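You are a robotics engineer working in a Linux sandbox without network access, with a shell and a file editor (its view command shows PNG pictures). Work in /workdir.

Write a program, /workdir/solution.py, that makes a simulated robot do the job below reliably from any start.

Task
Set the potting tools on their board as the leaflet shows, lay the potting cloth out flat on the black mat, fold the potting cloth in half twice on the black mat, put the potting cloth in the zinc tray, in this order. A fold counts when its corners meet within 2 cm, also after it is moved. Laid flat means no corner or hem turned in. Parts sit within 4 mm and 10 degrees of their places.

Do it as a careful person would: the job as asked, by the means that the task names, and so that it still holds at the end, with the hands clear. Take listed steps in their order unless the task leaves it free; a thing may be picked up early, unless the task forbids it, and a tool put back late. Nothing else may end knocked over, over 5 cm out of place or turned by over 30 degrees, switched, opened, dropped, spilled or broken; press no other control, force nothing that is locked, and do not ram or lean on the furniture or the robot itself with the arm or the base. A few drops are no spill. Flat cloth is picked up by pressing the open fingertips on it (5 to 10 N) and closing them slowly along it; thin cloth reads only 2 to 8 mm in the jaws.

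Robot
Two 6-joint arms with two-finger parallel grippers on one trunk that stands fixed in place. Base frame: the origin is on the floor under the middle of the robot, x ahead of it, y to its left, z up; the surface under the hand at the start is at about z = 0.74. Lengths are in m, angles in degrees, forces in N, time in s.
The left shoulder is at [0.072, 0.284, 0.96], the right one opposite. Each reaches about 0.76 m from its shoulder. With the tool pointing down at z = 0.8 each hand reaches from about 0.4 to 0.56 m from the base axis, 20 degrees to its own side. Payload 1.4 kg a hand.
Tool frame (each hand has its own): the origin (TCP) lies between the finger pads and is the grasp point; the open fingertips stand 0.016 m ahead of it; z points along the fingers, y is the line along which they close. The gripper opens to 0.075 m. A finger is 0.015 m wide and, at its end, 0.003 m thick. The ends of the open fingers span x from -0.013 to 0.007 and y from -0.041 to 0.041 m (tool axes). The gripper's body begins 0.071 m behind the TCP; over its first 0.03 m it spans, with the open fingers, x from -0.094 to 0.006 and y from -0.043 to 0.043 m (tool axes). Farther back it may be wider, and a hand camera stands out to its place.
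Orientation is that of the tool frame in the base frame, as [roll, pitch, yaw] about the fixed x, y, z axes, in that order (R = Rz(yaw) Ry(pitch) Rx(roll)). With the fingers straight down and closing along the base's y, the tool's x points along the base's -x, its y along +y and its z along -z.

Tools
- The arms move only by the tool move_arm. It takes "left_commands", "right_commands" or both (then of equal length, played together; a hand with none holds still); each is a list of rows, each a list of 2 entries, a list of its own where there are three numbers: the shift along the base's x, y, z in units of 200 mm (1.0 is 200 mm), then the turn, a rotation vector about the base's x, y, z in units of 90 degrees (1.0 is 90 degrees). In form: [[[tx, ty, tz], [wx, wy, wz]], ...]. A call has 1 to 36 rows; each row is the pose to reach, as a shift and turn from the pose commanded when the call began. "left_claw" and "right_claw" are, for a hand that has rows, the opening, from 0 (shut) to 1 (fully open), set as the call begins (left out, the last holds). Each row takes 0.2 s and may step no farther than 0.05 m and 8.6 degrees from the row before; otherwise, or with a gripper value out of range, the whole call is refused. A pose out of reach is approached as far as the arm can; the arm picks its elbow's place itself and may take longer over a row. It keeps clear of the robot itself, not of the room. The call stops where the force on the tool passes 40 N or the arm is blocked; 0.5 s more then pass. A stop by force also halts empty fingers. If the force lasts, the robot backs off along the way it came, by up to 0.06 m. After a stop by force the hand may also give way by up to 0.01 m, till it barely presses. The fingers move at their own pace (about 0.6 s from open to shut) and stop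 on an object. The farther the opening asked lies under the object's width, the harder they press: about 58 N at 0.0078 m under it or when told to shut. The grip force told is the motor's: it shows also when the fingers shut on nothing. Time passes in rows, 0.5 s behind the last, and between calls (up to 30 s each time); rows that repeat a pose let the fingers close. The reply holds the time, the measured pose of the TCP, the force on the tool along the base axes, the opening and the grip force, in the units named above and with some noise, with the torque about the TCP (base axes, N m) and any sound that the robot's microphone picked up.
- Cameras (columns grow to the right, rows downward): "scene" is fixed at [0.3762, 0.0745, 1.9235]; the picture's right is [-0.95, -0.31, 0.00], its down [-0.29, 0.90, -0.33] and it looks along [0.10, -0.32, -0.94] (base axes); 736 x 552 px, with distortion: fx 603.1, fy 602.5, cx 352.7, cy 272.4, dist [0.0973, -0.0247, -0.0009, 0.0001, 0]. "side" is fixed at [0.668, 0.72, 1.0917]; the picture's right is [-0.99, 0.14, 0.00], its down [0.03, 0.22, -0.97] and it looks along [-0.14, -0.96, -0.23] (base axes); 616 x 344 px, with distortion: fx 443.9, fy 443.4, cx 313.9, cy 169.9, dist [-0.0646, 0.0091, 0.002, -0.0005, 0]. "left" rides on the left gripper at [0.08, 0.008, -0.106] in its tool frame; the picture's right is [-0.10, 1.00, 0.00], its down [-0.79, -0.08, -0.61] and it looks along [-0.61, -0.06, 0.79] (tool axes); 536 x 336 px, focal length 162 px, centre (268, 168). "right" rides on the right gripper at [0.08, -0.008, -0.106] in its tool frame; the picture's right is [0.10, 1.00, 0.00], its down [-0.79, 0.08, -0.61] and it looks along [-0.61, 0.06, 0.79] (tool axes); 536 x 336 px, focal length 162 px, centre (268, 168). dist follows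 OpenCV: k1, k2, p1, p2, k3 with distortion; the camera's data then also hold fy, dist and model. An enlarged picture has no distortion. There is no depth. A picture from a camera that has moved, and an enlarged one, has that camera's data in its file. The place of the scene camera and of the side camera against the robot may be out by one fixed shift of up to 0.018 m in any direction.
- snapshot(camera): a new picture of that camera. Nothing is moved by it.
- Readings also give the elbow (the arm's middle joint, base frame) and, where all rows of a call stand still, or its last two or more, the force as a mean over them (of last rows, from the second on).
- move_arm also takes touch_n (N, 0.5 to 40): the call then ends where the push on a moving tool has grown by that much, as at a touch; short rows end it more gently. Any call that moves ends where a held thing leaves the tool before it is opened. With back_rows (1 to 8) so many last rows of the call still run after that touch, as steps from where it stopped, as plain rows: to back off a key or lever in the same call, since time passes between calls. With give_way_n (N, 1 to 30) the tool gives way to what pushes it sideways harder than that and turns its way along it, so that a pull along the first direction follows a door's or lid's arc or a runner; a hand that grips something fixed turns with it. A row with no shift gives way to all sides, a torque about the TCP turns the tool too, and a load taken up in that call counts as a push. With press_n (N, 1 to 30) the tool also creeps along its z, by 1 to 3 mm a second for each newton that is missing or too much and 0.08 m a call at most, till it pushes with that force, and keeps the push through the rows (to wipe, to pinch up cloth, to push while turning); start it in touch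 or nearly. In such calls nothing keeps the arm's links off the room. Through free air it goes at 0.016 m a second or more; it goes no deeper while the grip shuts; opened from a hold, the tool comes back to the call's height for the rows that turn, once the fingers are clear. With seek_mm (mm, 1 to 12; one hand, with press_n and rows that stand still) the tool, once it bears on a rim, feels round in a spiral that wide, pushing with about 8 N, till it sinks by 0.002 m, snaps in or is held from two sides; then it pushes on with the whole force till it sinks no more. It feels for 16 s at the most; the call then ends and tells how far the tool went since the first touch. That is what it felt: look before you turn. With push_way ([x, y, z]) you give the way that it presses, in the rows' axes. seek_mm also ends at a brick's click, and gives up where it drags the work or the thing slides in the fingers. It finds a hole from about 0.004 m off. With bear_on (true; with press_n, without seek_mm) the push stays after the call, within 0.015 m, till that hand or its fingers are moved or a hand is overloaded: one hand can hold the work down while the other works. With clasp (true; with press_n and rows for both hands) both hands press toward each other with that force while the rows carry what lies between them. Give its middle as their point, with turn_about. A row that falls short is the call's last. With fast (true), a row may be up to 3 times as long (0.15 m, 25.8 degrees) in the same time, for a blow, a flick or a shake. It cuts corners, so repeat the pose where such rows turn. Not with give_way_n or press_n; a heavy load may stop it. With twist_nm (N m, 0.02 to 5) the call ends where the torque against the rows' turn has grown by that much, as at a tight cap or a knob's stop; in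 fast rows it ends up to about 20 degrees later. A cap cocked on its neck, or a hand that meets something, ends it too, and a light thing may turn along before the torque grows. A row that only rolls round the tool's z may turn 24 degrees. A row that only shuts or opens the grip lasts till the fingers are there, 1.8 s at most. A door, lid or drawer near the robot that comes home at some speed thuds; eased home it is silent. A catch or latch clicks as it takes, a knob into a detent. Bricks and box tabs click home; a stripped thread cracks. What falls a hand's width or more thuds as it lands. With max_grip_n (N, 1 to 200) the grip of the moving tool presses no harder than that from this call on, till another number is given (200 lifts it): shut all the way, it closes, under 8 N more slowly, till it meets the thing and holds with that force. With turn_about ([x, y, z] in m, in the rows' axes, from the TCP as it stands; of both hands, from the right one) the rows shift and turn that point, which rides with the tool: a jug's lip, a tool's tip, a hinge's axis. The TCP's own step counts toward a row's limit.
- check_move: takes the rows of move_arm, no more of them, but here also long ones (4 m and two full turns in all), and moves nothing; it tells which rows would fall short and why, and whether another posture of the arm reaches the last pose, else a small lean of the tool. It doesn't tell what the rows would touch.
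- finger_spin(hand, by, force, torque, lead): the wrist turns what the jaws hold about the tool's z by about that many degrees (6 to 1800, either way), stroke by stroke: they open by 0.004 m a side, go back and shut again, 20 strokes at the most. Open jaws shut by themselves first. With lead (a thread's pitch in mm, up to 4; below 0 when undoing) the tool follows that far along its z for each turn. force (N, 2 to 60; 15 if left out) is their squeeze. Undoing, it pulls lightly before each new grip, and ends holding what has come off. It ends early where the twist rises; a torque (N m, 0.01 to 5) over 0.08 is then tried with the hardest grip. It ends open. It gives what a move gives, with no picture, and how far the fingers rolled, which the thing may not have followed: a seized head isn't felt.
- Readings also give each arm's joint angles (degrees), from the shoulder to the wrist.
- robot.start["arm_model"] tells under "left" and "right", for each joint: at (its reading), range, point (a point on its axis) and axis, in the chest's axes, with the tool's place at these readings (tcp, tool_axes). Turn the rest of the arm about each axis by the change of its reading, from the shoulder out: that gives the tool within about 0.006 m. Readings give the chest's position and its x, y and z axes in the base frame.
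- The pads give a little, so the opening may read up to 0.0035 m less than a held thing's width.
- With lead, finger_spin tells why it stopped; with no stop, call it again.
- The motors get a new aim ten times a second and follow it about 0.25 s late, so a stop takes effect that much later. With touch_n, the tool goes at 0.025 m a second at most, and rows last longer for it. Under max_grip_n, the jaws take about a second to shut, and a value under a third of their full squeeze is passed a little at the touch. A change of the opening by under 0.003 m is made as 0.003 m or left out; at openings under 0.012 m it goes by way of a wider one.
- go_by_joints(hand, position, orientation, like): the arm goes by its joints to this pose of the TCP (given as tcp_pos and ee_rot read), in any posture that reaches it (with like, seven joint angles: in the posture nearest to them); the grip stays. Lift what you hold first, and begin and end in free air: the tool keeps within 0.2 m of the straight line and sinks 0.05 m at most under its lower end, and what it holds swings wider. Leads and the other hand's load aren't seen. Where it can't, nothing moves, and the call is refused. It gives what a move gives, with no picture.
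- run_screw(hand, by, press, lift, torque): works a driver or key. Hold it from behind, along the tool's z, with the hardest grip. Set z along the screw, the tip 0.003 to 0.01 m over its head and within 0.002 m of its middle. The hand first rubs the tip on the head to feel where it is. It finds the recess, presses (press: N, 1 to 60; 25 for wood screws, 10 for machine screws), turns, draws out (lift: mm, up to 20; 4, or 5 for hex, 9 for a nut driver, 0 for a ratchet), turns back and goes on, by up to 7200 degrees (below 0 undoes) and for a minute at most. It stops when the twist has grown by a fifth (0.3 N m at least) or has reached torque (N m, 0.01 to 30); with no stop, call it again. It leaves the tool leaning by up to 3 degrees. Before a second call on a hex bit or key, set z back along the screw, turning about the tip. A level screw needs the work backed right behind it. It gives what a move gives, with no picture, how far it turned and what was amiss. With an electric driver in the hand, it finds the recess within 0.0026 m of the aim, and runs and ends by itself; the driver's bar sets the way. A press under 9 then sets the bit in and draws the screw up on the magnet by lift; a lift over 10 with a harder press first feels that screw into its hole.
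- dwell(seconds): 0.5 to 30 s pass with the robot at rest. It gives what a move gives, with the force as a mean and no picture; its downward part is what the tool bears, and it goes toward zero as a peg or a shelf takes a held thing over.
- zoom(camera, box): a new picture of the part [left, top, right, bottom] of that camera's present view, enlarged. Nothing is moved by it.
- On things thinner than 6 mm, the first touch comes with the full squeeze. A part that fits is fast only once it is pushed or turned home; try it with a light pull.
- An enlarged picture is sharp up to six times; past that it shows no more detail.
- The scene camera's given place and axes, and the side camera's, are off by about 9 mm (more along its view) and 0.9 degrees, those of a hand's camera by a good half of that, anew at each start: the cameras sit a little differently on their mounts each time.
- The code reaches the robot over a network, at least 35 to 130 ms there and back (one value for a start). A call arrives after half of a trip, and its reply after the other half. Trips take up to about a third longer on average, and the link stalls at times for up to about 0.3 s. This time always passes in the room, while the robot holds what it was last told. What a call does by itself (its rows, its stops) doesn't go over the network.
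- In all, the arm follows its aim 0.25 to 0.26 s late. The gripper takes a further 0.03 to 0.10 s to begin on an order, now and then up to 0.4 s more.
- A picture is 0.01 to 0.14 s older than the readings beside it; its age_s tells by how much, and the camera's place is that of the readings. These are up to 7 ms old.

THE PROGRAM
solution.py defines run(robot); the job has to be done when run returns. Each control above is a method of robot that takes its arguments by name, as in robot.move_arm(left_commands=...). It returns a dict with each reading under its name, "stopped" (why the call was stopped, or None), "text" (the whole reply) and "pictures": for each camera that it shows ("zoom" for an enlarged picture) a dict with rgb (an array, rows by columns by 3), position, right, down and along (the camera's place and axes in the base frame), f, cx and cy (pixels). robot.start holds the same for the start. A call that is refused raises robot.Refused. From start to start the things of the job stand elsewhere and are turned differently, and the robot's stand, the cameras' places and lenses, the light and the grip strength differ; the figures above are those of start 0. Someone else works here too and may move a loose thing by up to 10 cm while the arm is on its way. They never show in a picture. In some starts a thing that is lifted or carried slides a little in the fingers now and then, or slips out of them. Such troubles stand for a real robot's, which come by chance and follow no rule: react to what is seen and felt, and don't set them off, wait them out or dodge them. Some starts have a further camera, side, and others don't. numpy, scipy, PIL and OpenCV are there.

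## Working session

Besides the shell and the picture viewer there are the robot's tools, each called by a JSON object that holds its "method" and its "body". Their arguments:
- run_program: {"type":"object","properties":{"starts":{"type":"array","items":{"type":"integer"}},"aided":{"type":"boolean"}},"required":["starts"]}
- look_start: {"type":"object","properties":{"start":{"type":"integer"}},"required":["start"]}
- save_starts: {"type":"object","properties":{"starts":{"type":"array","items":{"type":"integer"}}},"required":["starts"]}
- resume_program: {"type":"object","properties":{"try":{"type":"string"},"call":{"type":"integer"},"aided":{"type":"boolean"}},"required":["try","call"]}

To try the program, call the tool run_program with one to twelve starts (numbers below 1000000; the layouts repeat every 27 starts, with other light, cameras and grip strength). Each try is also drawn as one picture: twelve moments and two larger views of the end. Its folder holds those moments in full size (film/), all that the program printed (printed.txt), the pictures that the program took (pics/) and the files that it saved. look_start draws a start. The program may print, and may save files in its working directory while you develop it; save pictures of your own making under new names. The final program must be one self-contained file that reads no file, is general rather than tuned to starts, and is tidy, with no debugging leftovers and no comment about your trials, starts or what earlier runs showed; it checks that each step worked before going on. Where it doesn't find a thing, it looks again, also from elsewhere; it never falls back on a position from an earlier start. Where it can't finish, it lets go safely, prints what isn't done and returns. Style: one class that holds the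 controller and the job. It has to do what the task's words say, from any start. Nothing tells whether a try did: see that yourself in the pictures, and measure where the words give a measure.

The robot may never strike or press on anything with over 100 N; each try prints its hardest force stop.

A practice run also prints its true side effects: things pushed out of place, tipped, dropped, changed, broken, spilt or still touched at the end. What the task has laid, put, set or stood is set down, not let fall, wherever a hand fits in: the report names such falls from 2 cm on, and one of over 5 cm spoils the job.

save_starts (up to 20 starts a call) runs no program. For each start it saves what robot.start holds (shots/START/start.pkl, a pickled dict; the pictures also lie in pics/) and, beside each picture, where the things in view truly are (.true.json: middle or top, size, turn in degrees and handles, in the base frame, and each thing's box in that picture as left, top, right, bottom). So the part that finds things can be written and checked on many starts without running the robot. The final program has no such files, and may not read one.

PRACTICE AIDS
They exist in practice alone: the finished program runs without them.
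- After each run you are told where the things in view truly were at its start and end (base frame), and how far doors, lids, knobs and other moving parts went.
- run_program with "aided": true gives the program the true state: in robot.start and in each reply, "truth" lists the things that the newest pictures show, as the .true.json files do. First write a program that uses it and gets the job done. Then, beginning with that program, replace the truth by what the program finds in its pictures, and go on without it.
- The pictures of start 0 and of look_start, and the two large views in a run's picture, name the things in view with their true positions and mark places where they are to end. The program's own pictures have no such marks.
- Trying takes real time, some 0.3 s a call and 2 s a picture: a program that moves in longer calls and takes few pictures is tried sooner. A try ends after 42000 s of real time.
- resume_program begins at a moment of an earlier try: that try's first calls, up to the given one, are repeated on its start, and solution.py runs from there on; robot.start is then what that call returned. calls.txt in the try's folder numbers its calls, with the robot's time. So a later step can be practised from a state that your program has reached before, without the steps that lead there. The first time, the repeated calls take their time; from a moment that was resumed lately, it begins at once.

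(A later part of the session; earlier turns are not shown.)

```bash
cd /workdir && grep -n "CHECKPOINT\|STAGE" runs/088_start117/dev.txt; awk '/flat/{f=1} f' runs/088_start117/dev.txt | cut -c1-230 | tail -75
```

```text
178:CHECKPOINT items call 509 clock 813.0
284:CHECKPOINT flat call 800 clock 1311.6
297:CHECKPOINT fold1 call 833 clock 1357.9
314:CHECKPOINT strip call 874 clock 1437.5
337:CHECKPOINT strip call 943 clock 1570.1
349:CHECKPOINT fold2 call 978 clock 1632.7
   stroke left [-82. -47.   0.] 0 [[-1, -1, 4], [-65, -41, 6], [-81, -48, 6]]
   board share 0.97 [0.1 0. ]
   tray moved [ 2.5 -2.5]
STRIP 020_strip share 0.509 flaw 3 [373, 189, 381, 192] [3, 1, 2, 2] 0 facing -144 here 3.9/1.7 best 1.7/1.6 swing 51 by [ 0.047 -0.046] {'03': [-3, 2, 4], '12': [-2, 3, 2]}
   stroke left [66. 68.  0.] 0 [[1, 0, 5], [67, 49, 4], [68, 67, 6]]
   board share 0.97 [-0.1  0. ]
   tray moved [-2.5  2.5]
STRIP 021_strip share 0.507 flaw 9 [381, 190, 367, 192] [3, 3, 2, 2] 2 facing -126 here 2.6/1.6 best 1.7/1.6 swing 34 by [-0.004 -0.058] {'03': [-3, 0, 3], '12': [-2, 2, 2]}
CHECKPOINT strip call 874 clock 1437.5
real {'go_by_joints': 69, 'move_arm': 1465, 'snapshot': 47, 'zoom': 74, 'dwell': 3, 'move_armP': 351, 'check_move': 12} cpu 81
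   fold: grip 53 mid [0.426 0.082] way 143 [0.8 1.1 6.9] tilt [61, 61, 41] [39, 39, 19] open ['left'] {'03': [-3, 0, 3], '12': [-2, 2, 2]}
   shift left [-0.9  3.6] 0.97 known 0.73
   shift right [0.6 0.6] 0.94 known 0.84
   pinch right lean 40 0.0034 [[1, 2, 5], [3, 4, 3], [5, 7, 3]]
   ridge left 0.0021
   ridge left 0.0026
   hems moved [ 13.  -3.   2. -13.] [0.0026, 0.0034]
   board share 0.97 [ 0.2 -0.1]
   tray moved [ 2.5 -2.5]
STRIP 024_strip share 0.473 flaw 50 [326, 193, 378, 191] [11, 5, 10, 3] 3 facing -125 here 2.5/1.5 best 1.7/1.6 swing 28 by [-0.003 -0.052] {'03': [-11, 16, 5], '12': [14, -2, 1]}
   stroke right [ 53. -38.   0.] 0 [[1, 1, 3], [55, -23, 2]]
   board share 0.96 [-0.1  0. ]
   tray moved [-5.   2.5]
STRIP 025_strip share 0.512 flaw 4 [381, 190, 379, 189] [4, 2, 4, 1] 5 facing -122 here 3.2/2.3 best 1.7/1.6 swing 25 by [-0.022 -0.034] {'03': [-13, 11, 6], '12': [13, -3, 2]}
   stroke left [-36. -88.   0.] 0 [[-1, 1, 4], [-31, -69, 6], [-38, -87, 6]]
   board share 0.97 [-0.1 -0. ]
   tray moved [7.5 0. ]
STRIP 026_strip share 0.511 flaw 3 [378, 188, 380, 192] [3, 2, 1, 1] 3 facing -105 here 2.7/1.7 best 1.7/1.6 swing 9 by [0.015 0.   ] {'03': [-14, 7, 5], '12': [10, 0, 1]}
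   stroke left [13. 27.  0.] 0 [[0, 0, 4], [15, 10, 3], [16, 28, 5]]
   board share 0.97 [0.1 0. ]
STRIP 027_strip share 0.512 flaw 2 [381, 190, 376, 189] [2, 3, 2, 1] 1 facing -101 here 1.9/1.6 best 1.7/1.6 swing 4 by [-0.003 -0.01 ] {'03': [-13, 5, 6], '12': [10, 0, 1]}
CHECKPOINT strip call 943 clock 1570.1
real {'go_by_joints': 82, 'move_arm': 1644, 'snapshot': 51, 'zoom': 78, 'dwell': 4, 'move_armP': 423, 'check_move': 12} cpu 97
   fold: grip 78 mid [0.384 0.082] way 168 [0.8 0.3 6.6] tilt [54, 54, 34] [46, 39, 19] open ['left'] {'03': [-13, 5, 6], '12': [10, 0, 1]}
   shift left [-2.4  4.4] 0.91 known 0.69
   shift right [-0.4 -2.1] 0.90 known 0.84
   pinch right lean 40 0.003 [[1, 1, 4], [1, 0, 2], [3, 2, 2]]
   ridge left 0.004
   ridge left 0.004
   hems moved [ 26.  24. -19. -28.] [0.004, 0.003]
   laid LAYERS s [22, -3, 0, 26] out [12, -4, 0, 16] z [9, 6, 1, 2] MAX 35 ADJ 30
   board share 0.96 [-0. -0.]
FOLD 030_fold2 share 0.265 LAYERS s [21, -3, 0, 26] out [11, -4, 0, 16] z [10, 6, 1, 2] MAX 35 ADJ 30 top 0.778 t 1631 n 975
CHECKPOINT fold2 call 978 clock 1632.7
real {'go_by_joints': 86, 'move_arm': 1826, 'snapshot': 54, 'zoom': 81, 'dwell': 4, 'move_armP': 449, 'check_move': 12} cpu 104
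   board share 0.97 [ 0. -0.]
PACKET 031_packet share 0.271 [190, 190, 193, 213] swing 72 LAYERS s [21, -3, 0, 26] out [11, -4, 0, 16] z [10, 6, 1, 2] MAX 35 ADJ 30
   stroke left [0. 0. 0.] 73 [[0, 0, 5], [8, -1, 7]]
   board share 0.97 [-0.1  0. ]
   tray moved [ 2.5 -2.5]
PACKET 032_packet share 0.274 [192, 186, 195, 219] swing 32 LAYERS s [33, -4, 0, 30] out [-8, -1, 0, -2] z [9, 7, 1, 2] MAX 38 ADJ 38
   stroke left [0. 0. 0.] 33 [[-1, 0, 5], [2, 2, 6]]
   board share 0.98 [0.1 0. ]
   tray moved [ 0.  -2.5]
PACKET 033_packet share 0.276 [193, 188, 194, 220] swing 3 LAYERS s [26, -3, 0, 25] out [-24, 1, 0, -17] z [9, 7, 1, 2] MAX 38 ADJ 38
   tow 1.7099267727635012 ('right', 0.017499999999999998) size [0.193 0.188 0.194 0.22 ]
   shift right [4.4 2.6] 0.97 known 0.77
   tow grip 0.0027 [1.7 0.3 0.9]
     LAYERS s [26, -3, 0, 25] out [-24, 1, 0, -17] z [9, 7, 1, 2] MAX 38 ADJ 38
   tow grip 0.0035 [ 0.4 -0.6  0.4]
     LAYERS s [26, -3, 0, 25] out [-24, 1, 0, -17] z [9, 7, 1, 2] MAX 38 ADJ 38
   laid LAYERS s [23, -3, 0, 24] out [-24, 1, 0, -16] z [12, 9, 3, 4] MAX 36 ADJ 36
   board share 0.97 [ 0.  -0.1]
   tray moved [-2.5  2.5]
TRAYED 035_tray share 0.277 margin 15 LAYERS s [23, -3, 0, 24] out [-24, 1, 0, -16] z [12, 9, 3, 4] MAX 36 ADJ 36 t 1711 n 1025
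   stroke right [ 3. 15.  0.] 10 [[0, -1, 0], [0, 3, -1], [2, 11, -1]]
   board share 0.97 [0. 0.]
TRAYED 036_tray share 0.275 margin 35 LAYERS s [18, -4, 0, 20] out [-28, 1, 0, -20] z [12, 9, 3, 4] MAX 36 ADJ 36 t 1730 n 1039
   shove left [ 11. -72.   0.] cost 1.7 lean 38 share 0.98 201
   haul left [ 13. -84.   0.] miss 5.9 [ 2.7  0.6  1.5  7.9 -1.4 -0. ] [0.9, 7.1, 6.0]
   board share 0.89 [  9.6 -71.6]
   tray moved [ 2.5 -2.5]
UNDONE []
END ['[ 1.1 -2.9  1.2] -2 tilt 0', '[ 1.4 -2.1  1.2] 0 tilt 0', '[ 1.6 -2.3  1.2] -5 tilt 0', '[ 1.8 -1.5  0.7] -1 tilt 0', '[ 1.1 -3.5  0.2] 0 tilt 0', '[ 2.8 -2.9  0.2] 0 tilt 0', '[ 0.3 -3.5  0.2] 0 tilt 0', '[ 1.9 -2.1 -0.8] 1
real {'go_by_joints': 99, 'move_arm': 1968, 'snapshot': 61, 'zoom': 87, 'dwell': 4, 'move_armP': 506, 'check_move': 12} cpu 108
```

```bash
cd /workdir && grep -H "^PACKET\|^TRAYED" runs/0[7-8]*/dev.txt | sed 's/runs\///; s/\/dev.txt:/ /; s/LAYERS //; s/ z \[[^]]*\]//; s/ t [0-9]* n [0-9]*//' | cut -c1-150
```

```text
078_start57 PACKET 028_packet share 0.266 [188, 193, 197, 198] swing 102 s [5, -7, 0, 2] out [8, 0, 0, -3] MAX 14 ADJ 14
078_start57 PACKET 029_packet share 0.266 [186, 192, 198, 197] swing 39 s [10, -4, 0, -3] out [-1, 5, 0, -3] MAX 15 ADJ 15
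078_start57 PACKET 030_packet share 0.266 [189, 192, 198, 197] swing 11 s [8, 0, 0, -3] out [-6, 6, 0, -2] MAX 14 ADJ 14
078_start57 PACKET 031_packet share 0.266 [189, 192, 198, 197] swing 11 s [8, 0, 0, -3] out [-6, 6, 0, -2] MAX 14 ADJ 14
078_start57 PACKET 032_packet share 0.266 [189, 192, 197, 197] swing 11 s [8, 0, 0, -3] out [-6, 6, 0, -2] MAX 14 ADJ 14
078_start57 PACKET 033_packet share 0.266 [189, 192, 198, 197] swing 11 s [8, 0, 0, -3] out [-6, 6, 0, -2] MAX 14 ADJ 14
078_start57 PACKET 034_packet share 0.266 [189, 192, 198, 197] swing 11 s [8, 0, 0, -3] out [-6, 6, 0, -2] MAX 14 ADJ 14
085_start63 PACKET 024_packet share 0.267 [190, 191, 193, 202] swing 98 s [13, -1, 0, 10] out [1, -4, 0, -6] MAX 16 ADJ 16
085_start63 PACKET 025_packet share 0.267 [188, 191, 193, 203] swing 48 s [12, -4, 0, 2] out [-9, -3, 0, -11] MAX 18 ADJ 18
085_start63 PACKET 026_packet share 0.266 [190, 189, 192, 201] swing 11 s [6, -6, 0, -5] out [-16, 1, 0, -10] MAX 22 ADJ 22
085_start63 TRAYED 028_tray share 0.257 margin 6 s [-1, -6, 0, 0] out [-20, 1, 0, -8] MAX 23 ADJ 23
085_start63 TRAYED 029_tray share 0.258 margin 42 s [-9, -5, 0, -3] out [-18, 5, 0, -7] MAX 24 ADJ 24
085_start66 PACKET 038_packet share 0.265 [192, 186, 196, 199] swing 92 s [5, -2, 0, 9] out [7, 6, 0, 1] MAX 13 ADJ 10
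085_start66 PACKET 039_packet share 0.261 [189, 184, 196, 198] swing 43 s [11, 3, 0, 8] out [0, 5, 0, -6] MAX 13 ADJ 10
085_start66 PACKET 040_packet share 0.262 [191, 185, 194, 199] swing 4 s [9, 6, 0, 2] out [-7, 2, 0, -10] MAX 13 ADJ 10
085_start66 TRAYED 042_tray share 0.256 margin 24 s [4, 3, 0, 3] out [-6, 1, 0, -8] MAX 11 ADJ 9
085_start66 TRAYED 043_tray share 0.257 margin 38 s [3, 4, 0, 3] out [-7, 0, 0, -9] MAX 11 ADJ 9
085_start79 PACKET 032_packet share 0.266 [192, 190, 194, 198] swing 105 s [4, -3, 0, 5] out [3, -3, 0, -7] MAX 11 ADJ 11
085_start79 PACKET 033_packet share 0.267 [189, 192, 192, 201] swing 39 s [4, -3, 0, -4] out [-4, 1, 0, -8] MAX 11 ADJ 11
085_start79 PACKET 034_packet share 0.268 [191, 193, 192, 200] swing 5 s [3, -2, 0, -8] out [-7, 3, 0, -4] MAX 12 ADJ 12
085_start79 TRAYED 036_tray share 0.264 margin 10 s [-17, -13, 0, -2] out [-12, 9, 0, -3] MAX 21 ADJ 21
085_start79 TRAYED 037_tray share 0.266 margin 25 s [-22, -9, 0, -5] out [-4, 13, 0, -2] MAX 23 ADJ 21
086_start68 PACKET 023_packet share 0.265 [190, 193, 192, 198] swing 76 s [5, -4, 0, 9] out [-2, -3, 0, -6] MAX 13 ADJ 12
086_start68 PACKET 024_packet share 0.265 [189, 191, 192, 200] swing 20 s [4, -5, 0, 1] out [-5, 2, 0, -11] MAX 14 ADJ 13
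086_start68 PACKET 025_packet share 0.266 [189, 192, 193, 200] swing 2 s [1, -4, 0, -3] out [-7, 3, 0, -10] MAX 14 ADJ 14
086_start68 TRAYED 027_tray share 0.205 margin -225 s [1, -4, 0, -3] out [-7, 2, 0, -10] MAX 14 ADJ 14
086_start68 PACKET 028_packet share 0.267 [190, 193, 192, 200] swing 2 s [1, -4, 0, -3] out [-7, 2, 0, -10] MAX 14 ADJ 14
086_start68 TRAYED 030_tray share 0.264 margin 14 s [0, -4, 0, 0] out [-6, 2, 0, -5] MAX 13 ADJ 13
086_start68 TRAYED 031_tray share 0.264 margin 44 s [-1, -3, 0, -1] out [-6, 3, 0, -5] MAX 13 ADJ 13
087_start100 PACKET 023_packet share 0.262 [187, 188, 194, 198] swing 67 s [9, -1, 0, 10] out [3, -2, 0, 7] MAX 15 ADJ 13
087_start100 PACKET 024_packet share 0.262 [185, 190, 193, 199] swing 25 s [8, -1, 0, 12] out [-3, 0, 0, 0] MAX 14 ADJ 12
087_start100 PACKET 025_packet share 0.263 [187, 190, 194, 200] swing 1 s [5, -2, 0, 11] out [-7, 1, 0, -6] MAX 15 ADJ 12
087_start100 TRAYED 027_tray share 0.268 margin -232 s [5, -2, 0, 11] out [-7, 1, 0, -6] MAX 15 ADJ 12
087_start100 PACKET 028_packet share 0.263 [187, 190, 194, 200] swing 1 s [5, -2, 0, 11] out [-7, 1, 0, -6] MAX 15 ADJ 12
087_start100 TRAYED 030_tray share 0.263 margin 27 s [5, -1, 0, 10] out [-9, -1, 0, -4] MAX 13 ADJ 11
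087_start98 PACKET 030_packet share 0.258 [189, 182, 195, 197] swing 79 s [3, -3, 0, 12] out [7, 2, 0, 3] MAX 16 ADJ 13
087_start98 PACKET 031_packet share 0.255 [186, 182, 193, 196] swing 32 s [8, -1, 0, 10] out [2, 4, 0, -7] MAX 16 ADJ 13
087_start98 PACKET 032_packet share 0.255 [186, 182, 192, 197] swing 1 s [9, 1, 0, 6] out [-2, 4, 0, -11] MAX 16 ADJ 13
087_start98 TRAYED 034_tray share 0.258 margin -1 s [7, 1, 0, 9] out [-3, 3, 0, -7] MAX 14 ADJ 12
087_start98 TRAYED 035_tray share 0.257 margin 18 s [8, 1, 0, 10] out [-2, 2, 0, -6] MAX 14 ADJ 13
088_start110 PACKET 023_packet share 0.263 [191, 190, 194, 195] swing 101 s [6, 1, 0, 11] out [2, 2, 0, 1] MAX 11 ADJ 11
088_start110 PACKET 024_packet share 0.259 [188, 187, 194, 193] swing 34 s [5, 3, 0, 6] out [-5, 0, 0, -10] MAX 12 ADJ 12
088_start110 PACKET 025_packet share 0.258 [191, 186, 193, 193] swing 3 s [2, 2, 0, 0] out [-6, -1, 0, -11] MAX 11 ADJ 11
088_start110 TRAYED 027_tray share 0.260 margin 28 s [-3, 0, 0, 1] out [-6, -1, 0, -9] MAX 9 ADJ 9
088_start111 PACKET 023_packet share 0.267 [188, 194, 191, 202] swing 76 s [5, -5, 0, 9] out [-2, -6, 0, -8] MAX 17 ADJ 12
088_start111 PACKET 024_packet share 0.268 [188, 194, 192, 203] swing 43 s [8, -6, 0, 4] out [-3, -3, 0, -12] MAX 16 ADJ 14
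088_start111 PACKET 025_packet share 0.268 [189, 192, 194, 202] swing 8 s [8, -8, 0, -4] out [-8, 1, 0, -12] MAX 19 ADJ 19
088_start111 TRAYED 027_tray share 0.269 margin 6 s [5, -8, 0, 3] out [-6, 2, 0, -5] MAX 17 ADJ 15
088_start111 TRAYED 028_tray share 0.269 margin 29 s [8, -7, 0, 7] out [-1, -3, 0, -3] MAX 17 ADJ 16
088_start113 PACKET 020_packet share 0.267 [190, 192, 193, 200] swing 89 s [4, -2, 0, 7] out [6, 1, 0, 3] MAX 10 ADJ 9
088_start113 PACKET 021_packet share 0.268 [190, 193, 195, 200] swing 28 s [11, 0, 0, 7] out [-2, 3, 0, -3] MAX 13 ADJ 13
088_start113 PACKET 022_packet share 0.268 [191, 191, 194, 200] swing 4 s [9, 1, 0, 4] out [-7, 2, 0, -6] MAX 12 ADJ 12
088_start113 TRAYED 024_tray share 0.258 margin 39 s [6, 1, 0, 5] out [-7, 2, 0, -5] MAX 11 ADJ 11
088_start115 PACKET 025_packet share 0.265 [193, 189, 193, 197] swing 84 s [3, -2, 0, 9] out [2, 1, 0, 1] MAX 12 ADJ 9
088_start115 PACKET 026_packet share 0.262 [188, 188, 194, 197] swing 27 s [7, 0, 0, 6] out [-3, 2, 0, -6] MAX 12 ADJ 9
088_start115 PACKET 027_packet share 0.262 [190, 188, 193, 197] swing 1 s [5, 1, 0, 3] out [-5, 2, 0, -7] MAX 11 ADJ 9
088_start115 TRAYED 029_tray share 0.252 margin 13 s [2, 1, 0, 3] out [-6, 1, 0, -5] MAX 8 ADJ 7
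088_start115 TRAYED 030_tray share 0.256 margin 37 s [1, 1, 0, 1] out [-6, 1, 0, -6] MAX 9 ADJ 8
088_start117 PACKET 031_packet share 0.271 [190, 190, 193, 213] swing 72 s [21, -3, 0, 26] out [11, -4, 0, 16] MAX 35 ADJ 30
088_start117 PACKET 032_packet share 0.274 [192, 186, 195, 219] swing 32 s [33, -4, 0, 30] out [-8, -1, 0, -2] MAX 38 ADJ 38
088_start117 PACKET 033_packet share 0.276 [193, 188, 194, 220] swing 3 s [26, -3, 0, 25] out [-24, 1, 0, -17] MAX 38 ADJ 38
088_start117 TRAYED 035_tray share 0.277 margin 15 s [23, -3, 0, 24] out [-24, 1, 0, -16] MAX 36 ADJ 36
088_start117 TRAYED 036_tray share 0.275 margin 35 s [18, -4, 0, 20] out [-28, 1, 0, -20] MAX 36 ADJ 36
088_start118 PACKET 039_packet share 0.263 [191, 188, 197, 195] swing 94 s [7, 1, 0, 11] out [3, 4, 0, -1] MAX 11 ADJ 11
088_start118 PACKET 040_packet share 0.258 [186, 187, 194, 196] swing 24 s [7, 3, 0, 4] out [-8, 1, 0, -10] MAX 11 ADJ 11
088_start118 PACKET 041_packet share 0.260 [187, 187, 193, 197] swing 2 s [4, 4, 0, -1] out [-9, -2, 0, -12] MAX 12 ADJ 12
088_start118 TRAYED 043_tray share 0.262 margin -1 s [-1, 3, 0, 3] out [-9, -1, 0, -10] MAX 11 ADJ 10
088_start118 TRAYED 044_tray share 0.263 margin 23 s [-6, 2, 0, -2] out [-8, -3, 0, -10] MAX 11 ADJ 10
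088_start119 PACKET 023_packet share 0.262 [191, 186, 198, 194] swing 82 s [6, -1, 0, 7] out [8, 2, 0, 4] MAX 12 ADJ 9
088_start119 PACKET 024_packet share 0.260 [187, 187, 195, 196] swing 17 s [11, 2, 0, 7] out [-3, 1, 0, -5] MAX 13 ADJ 10
088_start119 PACKET 025_packet share 0.261 [189, 187, 194, 196] swing 3 s [9, 2, 0, 5] out [-6, 1, 0, -6] MAX 13 ADJ 10
088_start119 TRAYED 027_tray share 0.262 margin 43 s [4, 1, 0, 6] out [-7, 1, 0, -6] MAX 10 ADJ 8
088_start120 PACKET 021_packet share 0.262 [190, 186, 197, 197] swing 80 s [4, 3, 0, 12] out [2, 4, 0, 4] MAX 12 ADJ 12
088_start120 PACKET 022_packet share 0.261 [187, 197, 196, 188] swing -38 s [7, 6, 0, 12] out [0, 2, 0, -3] MAX 13 ADJ 13
088_start120 PACKET 023_packet share 0.264 [188, 197, 197, 189] swing -3 s [5, 3, 0, 11] out [5, 5, 0, 5] MAX 12 ADJ 12
088_start120 TRAYED 025_tray share 0.402 margin -120 {'01': [-2, 2, -1], '23': [-5, -9, 3]}
088_start120 TRAYED 026_tray share 0.392 margin -37 {'01': [0, 3, -2], '23': [-1, -5, 2]}
088_start120 TRAYED 027_tray share 0.391 margin -32 {'01': [-2, 1, -1], '23': [-1, -5, 1]}
088_start120 TRAYED 028_tray share 0.392 margin -28 {'01': [-3, 3, -2], '23': [-1, -5, 1]}
088_start120 PACKET 029_packet share 0.228 [512, 123, 461, 65] swing -53 {'01': [-3, 3, -2], '23': [-1, -5, 1]}
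088_start120 PACKET 030_packet share 0.229 [494, 123, 493, 18] swing -53 {'01': [-3, 3, -2], '23': [-1, -5, 1]}
088_start120 PACKET 031_packet share 0.229 [498, 123, 488, 26] swing -53 {'01': [-3, 3, -2], '23': [-1, -5, 1]}
088_start120 PACKET 032_packet share 0.228 [497, 123, 486, 27] swing -53 {'01': [-3, 3, -2], '23': [-1, -5, 1]}
088_start120 PACKET 033_packet share 0.228 [515, 123, 457, 72] swing -53 {'01': [-3, 3, -2], '23': [-1, -5, 1]}
088_start120 PACKET 034_packet share 0.228 [497, 123, 489, 24] swing -53 {'01': [-3, 3, -2], '23': [-1, -5, 1]}
088_start120 PACKET 035_packet share 0.228 [496, 123, 489, 23] swing -53 {'01': [-3, 3, -2], '23': [-1, -5, 1]}
088_start120 PACKET 036_packet share 0.228 [511, 123, 469, 57] swing -53 {'01': [-3, 3, -2], '23': [-1, -5, 1]}
088_start120 PACKET 037_packet share 0.228 [13, 477, 123, 499] swing 39 {'01': [-3, 3, -2], '23': [-1, -5, 1]}
088_start120 PACKET 038_packet share 0.229 [493, 123, 493, 17] swing -53 {'01': [-3, 3, -2], '23': [-1, -5, 1]}
088_start120 PACKET 039_packet share 0.228 [518, 123, 445, 87] swing -53 {'01': [-3, 3, -2], '23': [-1, -5, 1]}
088_start120 PACKET 040_packet share 0.228 [501, 123, 481, 36] swing -53 {'01': [-3, 3, -2], '23': [-1, -5, 1]}
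088_start120 PACKET 041_packet share 0.229 [500, 123, 486, 30] swing -53 {'01': [-3, 3, -2], '23': [-1, -5, 1]}
088_start120 PACKET 042_packet share 0.229 [503, 123, 483, 35] swing -53 {'01': [-3, 3, -2], '23': [-1, -5, 1]}
088_start120 PACKET 043_packet share 0.228 [505, 123, 478, 41] swing -53 {'01': [-3, 3, -2], '23': [-1, -5, 1]}
088_start120 PACKET 044_packet share 0.228 [495, 123, 491, 20] swing -53 {'01': [-3, 3, -2], '23': [-1, -5, 1]}
088_start120 PACKET 045_packet share 0.227 [511, 123, 465, 60] swing -53 {'01': [-3, 3, -2], '23': [-1, -5, 1]}
088_start120 PACKET 046_packet share 0.228 [521, 123, 406, 129] swing -53 {'01': [-3, 3, -2], '23': [-1, -5, 1]}
088_start120 PACKET 047_packet share 0.229 [502, 123, 485, 32] swing -53 {'01': [-3, 3, -2], '23': [-1, -5, 1]}
088_start120 PACKET 048_packet share 0.228 [502, 123, 484, 33] swing -53 {'01': [-3, 3, -2], '23': [-1, -5, 1]}
088_start120 PACKET 049_packet share 0.228 [496, 123, 485, 27] swing -53 {'01': [-3, 3, -2], '23': [-1, -5, 1]}
088_start120 PACKET 050_packet share 0.228 [508, 123, 473, 50] swing -53 {'01': [-3, 3, -2], '23': [-1, -5, 1]}
088_start120 PACKET 051_packet share 0.228 [498, 123, 485, 29] swing -53 {'01': [-3, 3, -2], '23': [-1, -5, 1]}
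088_start120 PACKET 052_packet share 0.229 [493, 123, 494, 16] swing -53 {'01': [-3, 3, -2], '23': [-1, -5, 1]}
088_start120 PACKET 053_packet share 0.228 [497, 123, 486, 27] swing -53 {'01': [-3, 3, -2], '23': [-1, -5, 1]}
088_start120 PACKET 054_packet share 0.228 [501, 123, 482, 34] swing -53 {'01': [-3, 3, -2], '23': [-1, -5, 1]}
088_start120 PACKET 055_packet share 0.228 [494, 123, 492, 19] swing -53 {'01': [-3, 3, -2], '23': [-1, -5, 1]}
088_start120 PACKET 056_packet share 0.229 [522, 123, 365, 171] swing -53 {'01': [-3, 3, -2], '23': [-1, -5, 1]}
088_start120 PACKET 057_packet share 0.228 [506, 123, 476, 45] swing -53 {'01': [-3, 3, -2], '23': [-1, -5, 1]}
088_start120 PACKET 058_packet share 0.228 [498, 123, 483, 31] swing -53 {'01': [-3, 3, -2], '23': [-1, -5, 1]}
088_start122 PACKET 038_packet share 0.264 [189, 190, 193, 199] swing 95 s [8, 1, 0, 13] out [6, 1, 0, 5] MAX 14 ADJ 14
088_start122 PACKET 039_packet share 0.261 [188, 187, 193, 199] swing 36 s [12, 1, 0, 11] out [-4, -1, 0, -8] MAX 14 ADJ 14
088_start122 PACKET 040_packet share 0.260 [189, 185, 193, 198] swing 12 s [9, 1, 0, 7] out [-9, -1, 0, -12] MAX 14 ADJ 14
088_start122 TRAYED 042_tray share 0.267 margin -227 s [9, 1, 0, 7] out [-9, -1, 0, -12] MAX 14 ADJ 14
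088_start122 PACKET 043_packet share 0.260 [189, 185, 193, 198] swing 12 s [9, 1, 0, 7] out [-9, -1, 0, -12] MAX 14 ADJ 14
088_start122 TRAYED 045_tray share 0.268 margin -227 s [9, 1, 0, 7] out [-9, -1, 0, -12] MAX 14 ADJ 14
088_start122 PACKET 046_packet share 0.260 [189, 185, 193, 198] swing 12 s [9, 1, 0, 7] out [-9, -1, 0, -12] MAX 14 ADJ 14
088_start122 TRAYED 048_tray share 0.259 margin 11 s [5, -2, 0, 9] out [-11, -1, 0, -10] MAX 14 ADJ 13
088_start122 TRAYED 049_tray share 0.258 margin 27 s [3, -2, 0, 7] out [-12, -1, 0, -13] MAX 15 ADJ 15
```

```bash
cd /workdir && awk '/CHECKPOINT strip/{f=1} f' runs/088_start120/dev.txt | grep -v "board share\|tray moved\|^real" | cut -c1-210 | head -48
```

```text
CHECKPOINT strip call 808 clock 1253.1
   fold: grip 58 mid [0.403 0.141] way 148 [0.8 0.5 7.4] tilt [46, 46, 32] [46, 39, 11] open ['left'] {'01': [0, -1, -2], '23': [-1, -2, 2]}
   shift left [-0.6  1.4] 0.99 known 0.73
   shift right [-1.9  2.1] 0.95 known 0.84
   pinch right lean 40 0.0031 [[2, 4, 6], [1, 2, 4], [2, 4, 4]]
   ridge left 0.0048
   ridge left 0.0051
   hems moved [ 14.  15. -17. -18.] [0.0051, 0.0031]
   laid LAYERS s [4, 3, 0, 11] out [3, 5, 0, 4] z [4, 2, 1, 1] MAX 11 ADJ 11
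FOLD 020_fold2 share 0.258 LAYERS s [4, 3, 0, 12] out [2, 4, 0, 4] z [4, 2, 1, 1] MAX 12 ADJ 12 top 0.758 t 1314 n 841
CHECKPOINT fold2 call 844 clock 1315.5
PACKET 021_packet share 0.262 [190, 186, 197, 197] swing 80 LAYERS s [4, 3, 0, 12] out [2, 4, 0, 4] z [4, 2, 1, 1] MAX 12 ADJ 12
   stroke left [0. 0. 0.] 80 [[3, -1, 2], [14, 4, 4]]
PACKET 022_packet share 0.261 [187, 197, 196, 188] swing -38 LAYERS s [7, 6, 0, 12] out [0, 2, 0, -3] z [4, 2, 1, 1] MAX 13 ADJ 13
   stroke left [0. 0. 0.] -39 [[1, 0, 2], [1, 1, 2]]
PACKET 023_packet share 0.264 [188, 197, 197, 189] swing -3 LAYERS s [5, 3, 0, 11] out [5, 5, 0, 5] z [4, 2, 1, 1] MAX 12 ADJ 12
   tow 1.67018915488454 ('right', 0.017499999999999998) size [0.188 0.197 0.197 0.189]
   shift right [0.1 1.4] 0.94 known 0.71
   [stop] 879 stopped in row 4 (right hand): the force on the tool passed its limit 
   tow grip 0.002 [8.1 4.6 1.5]
     LAYERS s [5, 3, 0, 11] out [4, 5, 0, 4] z [4, 2, 1, 1] MAX 11 ADJ 11
   tow grip 0.002 [9.7 5.5 0.6]
     LAYERS s [5, 3, 0, 12] out [4, 4, 0, 4] z [4, 2, 1, 1] MAX 12 ADJ 12
   laid {'01': [-2, 2, -1], '23': [-5, -9, 3]}
TRAYED 025_tray share 0.402 margin -120 {'01': [-2, 2, -1], '23': [-5, -9, 3]} t 1400 n 902
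   stroke right [-43. -68.   0.] 30 [[-3, 1, -1], [-29, -54, 0], [-45, -69, 0]]
TRAYED 026_tray share 0.392 margin -37 {'01': [0, 3, -2], '23': [-1, -5, 2]} t 1422 n 917
   stroke right [ -1. -16.   0.] 14 [[-3, 1, -1], [-6, -7, -1], [-6, -11, -1]]
TRAYED 027_tray share 0.391 margin -32 {'01': [-2, 1, -1], '23': [-1, -5, 1]} t 1440 n 931
   stroke right [ 3. -7.  0.] 12 [[-2, 1, -1], [-6, 1, -1], [-6, -2, -1]]
TRAYED 028_tray share 0.392 margin -28 {'01': [-3, 3, -2], '23': [-1, -5, 1]} t 1459 n 945
PACKET 029_packet share 0.228 [512, 123, 461, 65] swing -53 {'01': [-3, 3, -2], '23': [-1, -5, 1]}
   stroke left [0. 0. 0.] -53 [[-5, -4, -14], [13, 12, -10]]
PACKET 030_packet share 0.229 [494, 123, 493, 18] swing -53 {'01': [-3, 3, -2], '23': [-1, -5, 1]}
   stroke left [0. 0. 0.] -54 [[-2, -4, -12], [18, 13, -9]]
PACKET 031_packet share 0.229 [498, 123, 488, 26] swing -53 {'01': [-3, 3, -2], '23': [-1, -5, 1]}
   stroke left [0. 0. 0.] -54 [[-2, -3, -11], [15, 13, -9]]
PACKET 032_packet share 0.228 [497, 123, 486, 27] swing -53 {'01': [-3, 3, -2], '23': [-1, -5, 1]}
   stroke left [0. 0. 0.] -54 [[-5, -2, -15], [11, 13, -8]]
PACKET 033_packet share 0.228 [515, 123, 457, 72] swing -53 {'01': [-3, 3, -2], '23': [-1, -5, 1]}
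   tow inf False size [0.515 0.123 0.457 0.072]
PACKET 034_packet share 0.228 [497, 123, 489, 24] swing -53 {'01': [-3, 3, -2], '23': [-1, -5, 1]}
   stroke left [0. 0. 0.] -54 [[-4, -1, -15], [11, 15, -12]]
PACKET 035_packet share 0.228 [496, 123, 489, 23] swing -53 {'01': [-3, 3, -2], '23': [-1, -5, 1]}
   stroke left [0. 0. 0.] -54 [[-3, -4, -13], [18, 13, -9]]
PACKET 036_packet share 0.228 [511, 123, 469, 57] swing -53 {'01': [-3, 3, -2], '23': [-1, -5, 1]}
   stroke left [0. 0. 0.] -53 [[-6, -5, -13], [13, 12, -8]]
PACKET 037_packet share 0.228 [13, 477, 123, 499] swing 39 {'01': [-3, 3, -2], '23': [-1, -5, 1]}
```

```bash
cd /workdir && cat src/m_room.py
```

```text
    # ------------------------------------------------------------ making room on the mat

    def intrusion(self, T, half):
        """How far the board or the tray, at this pose, reaches onto the mat from its side."""
        P = apply(inverse(self.table_frame()) @ T, box_outline((0, 0), half, 0.005)[0])
        return MAT_HALF[1] - (np.sign(P[:, 1].mean()) * P[np.abs(P[:, 0]) < MAT_HALF[0] - 0.01, 1]).min(initial=1)

    def off_table(self, T, half):
        """How far the board or the tray, at this pose, is from standing safely on the table, in sight and clear of the leaflet."""
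        x, y, _ = apply(inverse(self.table_frame()), T[:3, 3])
        outline, scene = apply(T, box_outline((0, 0), half, 0.02)[0]), moved_camera(self.scene, self.scene_pose)
        leaflet = distance_to(self.furniture()["leaflet"][0], outline).min()
        return max(0.0, -0.15 - x, abs(y) - 0.6, 0.01 - leaflet) + 0.1 * max(0.85 - in_view(scene, project(scene, outline)).mean(), 0)

    def haul(self, hand, start, by):
        """Moves the tool on against a load, with the motors leading by as much as the joints trail; tells whether it got there."""
        lead, count = np.zeros(6), math.ceil(norm(by) / 0.012)
        for s in np.minimum(np.arange(1, count + 4) / count, 1):
            goal = shifted(start, s * np.asarray(by))
            q = self.angles_for(hand, goal)[0]
            stopped, miss = self.play({hand: [q + lead]}), norm(pose_change(self.where(hand), goal)[0])
            if stopped or miss > 0.04 or (s == 1 and miss < 0.003):
                break
            lead += 0.7 * (q - self.motor_angles(hand) - self.errors[hand][6:12] * self.sense[hand])
        log('   haul', hand, np.round(np.asarray(by) * 1e3), 'miss %.1f' % (miss * 1e3), np.degrees(lead).round(1), self.reading[hand + '_ft_force'])  # DEV
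        return miss < 0.006

    def plan_shove(self, by, aside=0.0):
        """How shut fingers push the board by a shift, along a line through its middle or a little aside of that."""
        way, best = unit(by), NS(cost=math.inf, by=by)
        local = way @ self.board[:3, :2]
        k = np.argmax(np.abs(local) / BOARD_HALF)
        normal, depth = self.board[:3, k] * np.sign(local[k]), BOARD_HALF[k] / abs(local[k])
        if abs(local[k]) < 0.88 or abs(aside - depth * local[1 - k]) > BOARD_HALF[1 - k] - 0.025:
            return best
        point, balls = lift_to(self.board[:3, 3] - depth * way + aside * self.board[:3, 1 - k], MAT_Z + 0.006), hand_balls(0.0)
        for hand in HANDS:
            T = tip_poses(turn(heading(point - SHOULDER[hand]) * UP) @ STANCES, point)
            T = T[T[:, 2, 2] < -0.55]
            centres = placed(T, balls[:, :3]) - point
            ahead = np.where(centres[..., 2] + point[2] < BOARD_Z + 0.4 * balls[:, 3], centres @ normal + balls[:, 3], -1)
            contact = centres[np.arange(len(T)), ahead.argmax(1)] + balls[ahead.argmax(1), 3:] * normal
            T[:, :2, 3] -= (contact + SHOVE_RUN * way)[:, :2]
            slack, room = self.pose_quality(hand, np.concatenate([T, pose(p=0.06 * UP) @ T, pose(p=SHOVE_RUN * way) @ T]), 0.0,
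                                            ("table", "board", "heap", OTHER[hand]))
            slack = np.minimum(slack.reshape(3, -1).min(0), self.angles_for(hand, pose(p=by + 0.02 * way) @ T)[1])
            room = room.reshape(3, -1).min(0)
            cost = (1 + T[:, 2, 2] + 40 * ahead.max(1) + 4 * np.maximum(0.25 - slack, 0) + 60 * np.maximum(0.03 - room, 0)
                    + 3 * (1 - abs(local[k])) + 60 * abs(aside) + 50 * ((slack < 0.04) | (room < 0.012)))
            if cost.min() < best.cost:
                best = NS(cost=float(cost.min()), hand=hand, pose=T[cost.argmin()], by=by, act=self.shove)
        return best

    def shove(self, plan):
        hand = plan.hand
        self.travel(hand, shifted(plan.pose, 0.07 * UP), 0.0, still=3)
        fit = self.fit_board(self.picture("scene"), self.board)
        log('   shove', hand, np.round(plan.by * 1e3), 'cost %.1f' % plan.cost, 'lean %.0f' % np.degrees(np.arccos(-plan.pose[2, 2])), 'share %.2f' % fit.share, fit.good)  # DEV
        if fit.share > 0.5 and not self.follow({hand: [plan.pose]}, 0.015):
            self.haul(hand, plan.pose, plan.by + SHOVE_RUN * unit(plan.by))
            self.regain_aim(hand)
        back = shifted(self.where(hand), -0.012 * unit(plan.by))
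        self.follow({hand: [back, shifted(back, 0.07 * UP)]}, 0.02, still=0)
        self.park()
        self.track_furniture(self.picture("scene"), ours=True)

    def tug(self, hand, T, by, width, lift):
        """Grips a rim or a rib of about this width at a tool pose, lifts it a little and draws it by a shift."""
        if not self.follow({hand: [T]}, 0.012, free=bool(lift)):
            self.settle(hand, T, 0.002, 2)
            self.work_jaws([hand], 0, 2, max_grip_n=45)
            log('   rim', self.gap(hand), np.round((self.where(hand) - T)[:3, 3] * 1e3, 1))  # DEV
            if 0.25 * width < self.gap(hand) < width + 0.004:
                start = self.where(hand)
                if lift:
                    self.haul(hand, start, lift * UP)
                self.haul(hand, shifted(start, lift * UP), by)
                self.follow({hand: [shifted(self.where(hand), -lift * UP)]}, 0.005, free=False)
        self.work_jaws([hand], RIM_GAP)
        self.follow({hand: self.eased(hand, np.array([shifted(self.where(hand), z * UP) for z in (0.025, 0.07)]))}, 0.025, still=0)

    def plan_pull(self, by):
        """How a hand takes the empty board by the rib between its first two slots and draws it, slots first, by a shift."""
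        T = tip_poses(np.array([hand_axes(heading(self.board[:, 0]), lean) for lean in np.radians(np.arange(20, 47, 2))]), apply(self.board, RIB))
        plans = []
        for hand in HANDS:
            slack, room = np.reshape(self.pose_quality(hand, np.concatenate([T, pose(p=by) @ T]), RIM_GAP, ("board", OTHER[hand])), (2, 2, -1)).min(1)
            cost = 1 + T[:, 2, 2] + 4 * np.maximum(0.3 - slack, 0) + 50 * ((slack < 0.04) | (room < 0.008))
            plans.append(NS(cost=float(cost.min()), hand=hand, pose=T[cost.argmin()], by=by, act=self.pull))
        return min(plans, key=lambda plan: plan.cost)

    def pull(self, plan):
        hand, neighbour = plan.hand, KIT[4]
        self.travel(hand, self.hover_over(hand, plan.pose), RIM_GAP, still=0)
        self.follow({hand: [plan.pose @ STAND_OFF]}, 0.03, still=3)
        seat = self.look_at_seat(hand, neighbour)
        log('   pull', hand, np.round(plan.by * 1e3), 'cost %.1f' % plan.cost, 'lean %.0f' % np.degrees(np.arccos(-plan.pose[2, 2])))  # DEV
        if seat is not None:
            self.tug(hand, seat @ inverse(self.board @ neighbour.seat) @ plan.pose, plan.by, RIB_WIDTH, 0.0)
        self.park()
        self.track_furniture(self.picture("scene"), ours=True)

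    def plan_board_return(self):
        """The easiest push that brings the board back to about where it stood."""
        back = self.strayed("board")
        ends = [0.028 * np.r_[direction(heading(back) + a), 0] for a in np.radians(np.arange(105, 256, 25))]
        for asides in ((0.0,), (0.0, 0.025, -0.025)):
            plan = min((self.plan_shove(back + end, aside) for end in ends for aside in asides), key=lambda p: p.cost + 5 * norm(p.by))
            if plan.cost < 2:
                break
        return plan

    def plan_board_aside(self):
        """The best move of the empty board off the mat and within reach: a short one, or one that can be undone when it is full."""
        board, poses, options = self.board, self.poses, []

        def out_of_reach(T):
            seats = np.array([(T @ item.seat)[:3, 3] for item in KIT])
            reach = np.linalg.norm((seats - SHOULDER["left"])[:, :2], axis=1) - [0.62 if item.upright else 0.65 for item in KIT]
            return max(*reach, 0.08 - distance_to(solid(pose(p=PLATFORM[0]), PLATFORM[1] + UP), seats).min(), 0)

        def unfit(T):
            return 30 * max(self.intrusion(T, BOARD_HALF) - 0.015, 0) + 100 * self.off_table(T, BOARD_HALF) + 60 * out_of_reach(T)

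        def undoable(T):
            """Once off the mat, the board comes back only as far as the mat's edge."""
            home, away = (apply(inverse(self.table_frame()), P[:3, 3]) for P in (self.homes["board"], T))
            rest = MAT_HALF[1] + BOARD_HALF[0] - home[1]
            return self.intrusion(T, BOARD_HALF) > 0.008 or (cramped > 0.02 and (rest < 0 or math.hypot(rest, away[0] - home[0]) < STRAY + 0.003))

        cramped = out_of_reach(board)
        ways = [(heading(self.table_frame()[:, 1]) + a, self.plan_shove) for a in np.radians(np.arange(-60, 61, 7.5))]
        if cramped > 0.045:
            ways += [(heading(-board[:, 0]) + a, self.plan_pull) for a in (-0.2, 0.0, 0.2)]
        for (way, planner), length in itertools.product(ways, np.arange(0.018, 0.16, 0.0075)):
            by = length * np.r_[direction(way), 0]
            far = norm((shifted(board, by) - self.homes["board"])[:2, 3]) > STRAY
            if not far or undoable(shifted(board, by)):
                options.append((unfit(shifted(board, by)) + 4 * length + 3 * np.abs(by @ board[:3, :2]).min() + 0.3 * far, far, by, planner))
        for _, far, by, planner in sorted((o for o in options if o[0] < unfit(board) - 0.2), key=lambda o: o[0]):
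            plan = planner(by)
            if plan.cost < 50 and far:
                self.board = shifted(board, by + 0.01 * unit(by))
                self.poses = {item.name: self.board @ item.seat for item in KIT}
                plan.cost += 50 * (self.plan_board_return().cost > (49 if planner == self.plan_pull else 1.9))
                self.board, self.poses = board, poses
            if plan.cost < 50:
                return plan
        return None

    def clear_board(self):
        for _ in range(3):
            plan = self.plan_board_aside()
            if plan is None:
                break
            plan.act(plan)

    def drag_tray(self, by):
        """Takes the tray by the rim that faces the mat, lifts that over the mat's edge and draws the tray by a shift."""
        options = []
        for hand, (k, sign), aside in itertools.product(HANDS, itertools.product((0, 1), (1, -1)), (0, 0.03, -0.03, 0.07, -0.07)):
            normal = sign * self.tray[:3, k]
            if normal @ self.table_frame()[:3, 1] > 0.45:
                point = self.tray[:3, 3] + normal * (TRAY_HALF[k] - 0.002) + aside * self.tray[:3, 1 - k]
                T, cost = self.pinch_options(hand, point, heading(normal), RIM_GAP, 0.0, [pose(p=by)], TRAY_Z + 0.003)
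                options.append((cost.min() + 12 * abs(aside) + 6 * (1 - abs(normal @ unit(by))), hand, T[cost.argmin()]))
        cost, hand, T = min(options, key=lambda o: o[0])
        log('   drag tray', hand, np.round(by * 1e3), 'cost %.1f' % cost)  # DEV
        if cost < 50:
            self.travel(hand, shifted(T, 0.06 * UP), RIM_GAP, still=3)
            if norm((find_tray(self.picture("scene"), self.tray)[0] - self.tray)[:2, 3]) < 0.02:
                self.tug(hand, T, by, 0.004, 0.008)
        self.park()
        self.track_furniture(self.picture("scene"), ours=True)

    def draw_near(self, item):
        """Draws the tray and all that is in it a little nearer if an item lies in it out of reach."""
        inside = {name: inverse(self.tray) @ P for name, P in self.poses.items() if self.floor_under(P[:3, 3]) == TRAY_Z}
        way = min(((SHOULDER[h] - self.poses[item.name][:3, 3]) * [1, 1, 0] for h in HANDS), key=norm)
        if item.name in inside and norm(way) > 0.57 and not self.off_table(shifted(self.tray, 0.03 * unit(way)), TRAY_HALF):
            self.drag_tray(0.03 * unit(way))
            self.poses.update({name: self.tray @ P for name, P in inside.items()})

    def clear_tray(self):
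        """Draws the empty tray away until the cloth has room between it and the board."""
        F = self.table_frame()
        for _ in range(3):
            wanted = min(-0.015, 0.02 - self.intrusion(self.board, BOARD_HALF) - 0.03)
            if self.intrusion(self.tray, TRAY_HALF) < wanted + 0.025:
                break
            shifts = [length * sign * self.tray[:3, k] for k, sign in itertools.product((0, 1), (1, -1)) for length in np.arange(0.02, 0.2, 0.01)
                      if sign * self.tray[:3, k] @ F[:3, 1] < -0.45]
            self.drag_tray(min(shifts, key=lambda by: 5 * max(self.intrusion(shifted(self.tray, by), TRAY_HALF) - wanted, 0)
                               + norm(by) + 20 * self.off_table(shifted(self.tray, by), TRAY_HALF)))

    def strayed(self, name):
        return (self.homes[name] - getattr(self, name))[:3, 3] * [1, 1, 0]

    def return_furniture(self):
        """Puts tray and board back where they stood; tells whether both are there."""
        for _ in range(4):
            if norm(self.strayed("tray")) > STRAY - 0.012:
                self.drag_tray(self.strayed("tray"))
        for _ in range(5):
            plan = norm(self.strayed("board")) > STRAY + 0.004 and self.plan_board_return()
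            if plan and plan.cost < 50:
                self.shove(plan)
        return max(norm(self.strayed(name)) for name in self.homes) < 0.05
```

```bash
cd /workdir && grep -n "haul\|shove\|rim\|^ITEMS\|^END\|UNDONE" runs/088_start118/dev.txt | cut -c1-260; tail -22 runs/088_start118/dev.txt | cut -c1-200; grep "tray moved" runs/088_start118/dev.txt | sort | uniq -c | sort -rn | tail -12
```

```text
13:   shove left [-14. 100.   0.] cost 0.2 lean 22 share 0.92 270
14:   haul left [-16. 111.   0.] miss 1.9 [-0.5 -0.   0.2  0.2  1.9 -0. ] [4.1, -3.6, -0.5]
149:   rim 0.0027 [-0.   0.3  0.2]
150:   haul right [0. 0. 8.] miss 5.9 [-0.1 -0.9 -0.4  0.1  0.3 -0.4] [4.6, 3.4, -4.0]
151:   haul right [  8. -80.  -0.] miss 1.5 [ 0.3 -0.6 -0.7 -0.4  1.  -1.1] [4.4, 2.4, -5.2]
154:ITEMS ['[-0.4 -0.3 -0.8] -1 tilt 0', '[ 2.3  0.3 -0.8] 2 tilt 0', '[1.4 0.1 0.2] 1 tilt 0', '[ 1.2  2.2 -0.3] -2 tilt 0', '[1.2 1.1 0.2] 0 tilt 0', '[0.5 0.9 0.2] 0 tilt 0', '[ 0.1 -0.1  0.2] -1 tilt 0', '[-0.5 -0.5  1.2] 0 tilt 0', '[-0.3 -1.5  1.2] 0 til
458:   shove left [ 43. -82.   0.] cost 1.2 lean 27 share 0.95 136
459:   haul left [ 49. -92.   0.] miss 1.6 [ 1.3 -0.   0.9  2.4 -1.7  0.1] [1.2, 5.8, -0.9]
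461:UNDONE ['putting board and tray back in their places']
462:END ['[-0.7  0.6 -0.8] -0 tilt 0', '[ 0.5  0.8 -0.8] 3 tilt 0', '[0.2 2.9 0.2] 1 tilt 0', '[ 2.2  2.  -0.3] -0 tilt 0', '[1.4 1.2 0.2] -0 tilt 0', '[2.2 1.6 0.2] -0 tilt 0', '[0.2 1.2 1.2] -0 tilt 0', '[0.9 1.  1.2] -0 tilt 0', '[1.6 0.8 1.2] -0 tilt 0'] [
     LAYERS s [3, 4, 0, -1] out [-9, 0, 0, -11] z [6, 2, 1, 1] MAX 11 ADJ 11
   laid LAYERS s [-1, 3, 0, 3] out [-9, -1, 0, -10] z [8, 5, 3, 3] MAX 11 ADJ 10
   board share 0.95 [0.  0.1]
   tray moved [0. 0.]
TRAYED 043_tray share 0.262 margin -1 LAYERS s [-1, 3, 0, 3] out [-9, -1, 0, -10] z [8, 5, 3, 3] MAX 11 ADJ 10 t 2192 n 1318
   stroke right [ 5. 10.  0.] 33 [[-1, 0, -1], [1, 3, -1], [1, 4, -1]]
   board share 0.95 [ 0. -0.]
TRAYED 044_tray share 0.263 margin 23 LAYERS s [-6, 2, 0, -2] out [-8, -3, 0, -10] z [8, 5, 3, 3] MAX 11 ADJ 10 t 2214 n 1333
   drag tray right [ 0. 80.  0.] cost 0.8
   board share 0.95 [-0.1 -0.1]
   drag tray right [ 0. 80.  0.] cost 0.8
   board share 0.95 [0. 0.]
   drag tray right [ 0. 80.  0.] cost 0.8
   board share 0.95 [-0.   0.1]
   drag tray right [ 0. 80.  0.] cost 0.8
   board share 0.95 [ 0. -0.]
   shove left [ 43. -82.   0.] cost 1.2 lean 27 share 0.95 136
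   haul left [ 49. -92.   0.] miss 1.6 [ 1.3 -0.   0.9  2.4 -1.7  0.1] [1.2, 5.8, -0.9]
   board share 0.82 [ 36.6 -80. ]
UNDONE ['putting board and tray back in their places']
END ['[-0.7  0.6 -0.8] -0 tilt 0', '[ 0.5  0.8 -0.8] 3 tilt 0', '[0.2 2.9 0.2] 1 tilt 0', '[ 2.2  2.  -0.3] -0 tilt 0', '[1.4 1.2 0.2] -0 tilt 0', '[2.2 1.6 0.2] -0 tilt 0', '[0.2 1.2 1.2] -0 tilt 0',
real {'go_by_joints': 160, 'move_arm': 3033, 'snapshot': 69, 'zoom': 99, 'dwell': 3, 'move_armP': 865, 'check_move': 32} cpu 108
      2    tray moved [0. 0.]
      1    tray moved [5. 0.]
      1    tray moved [2.5 2.5]
      1    tray moved [-7.5 -2.5]
      1    tray moved [  0. -80.]
```

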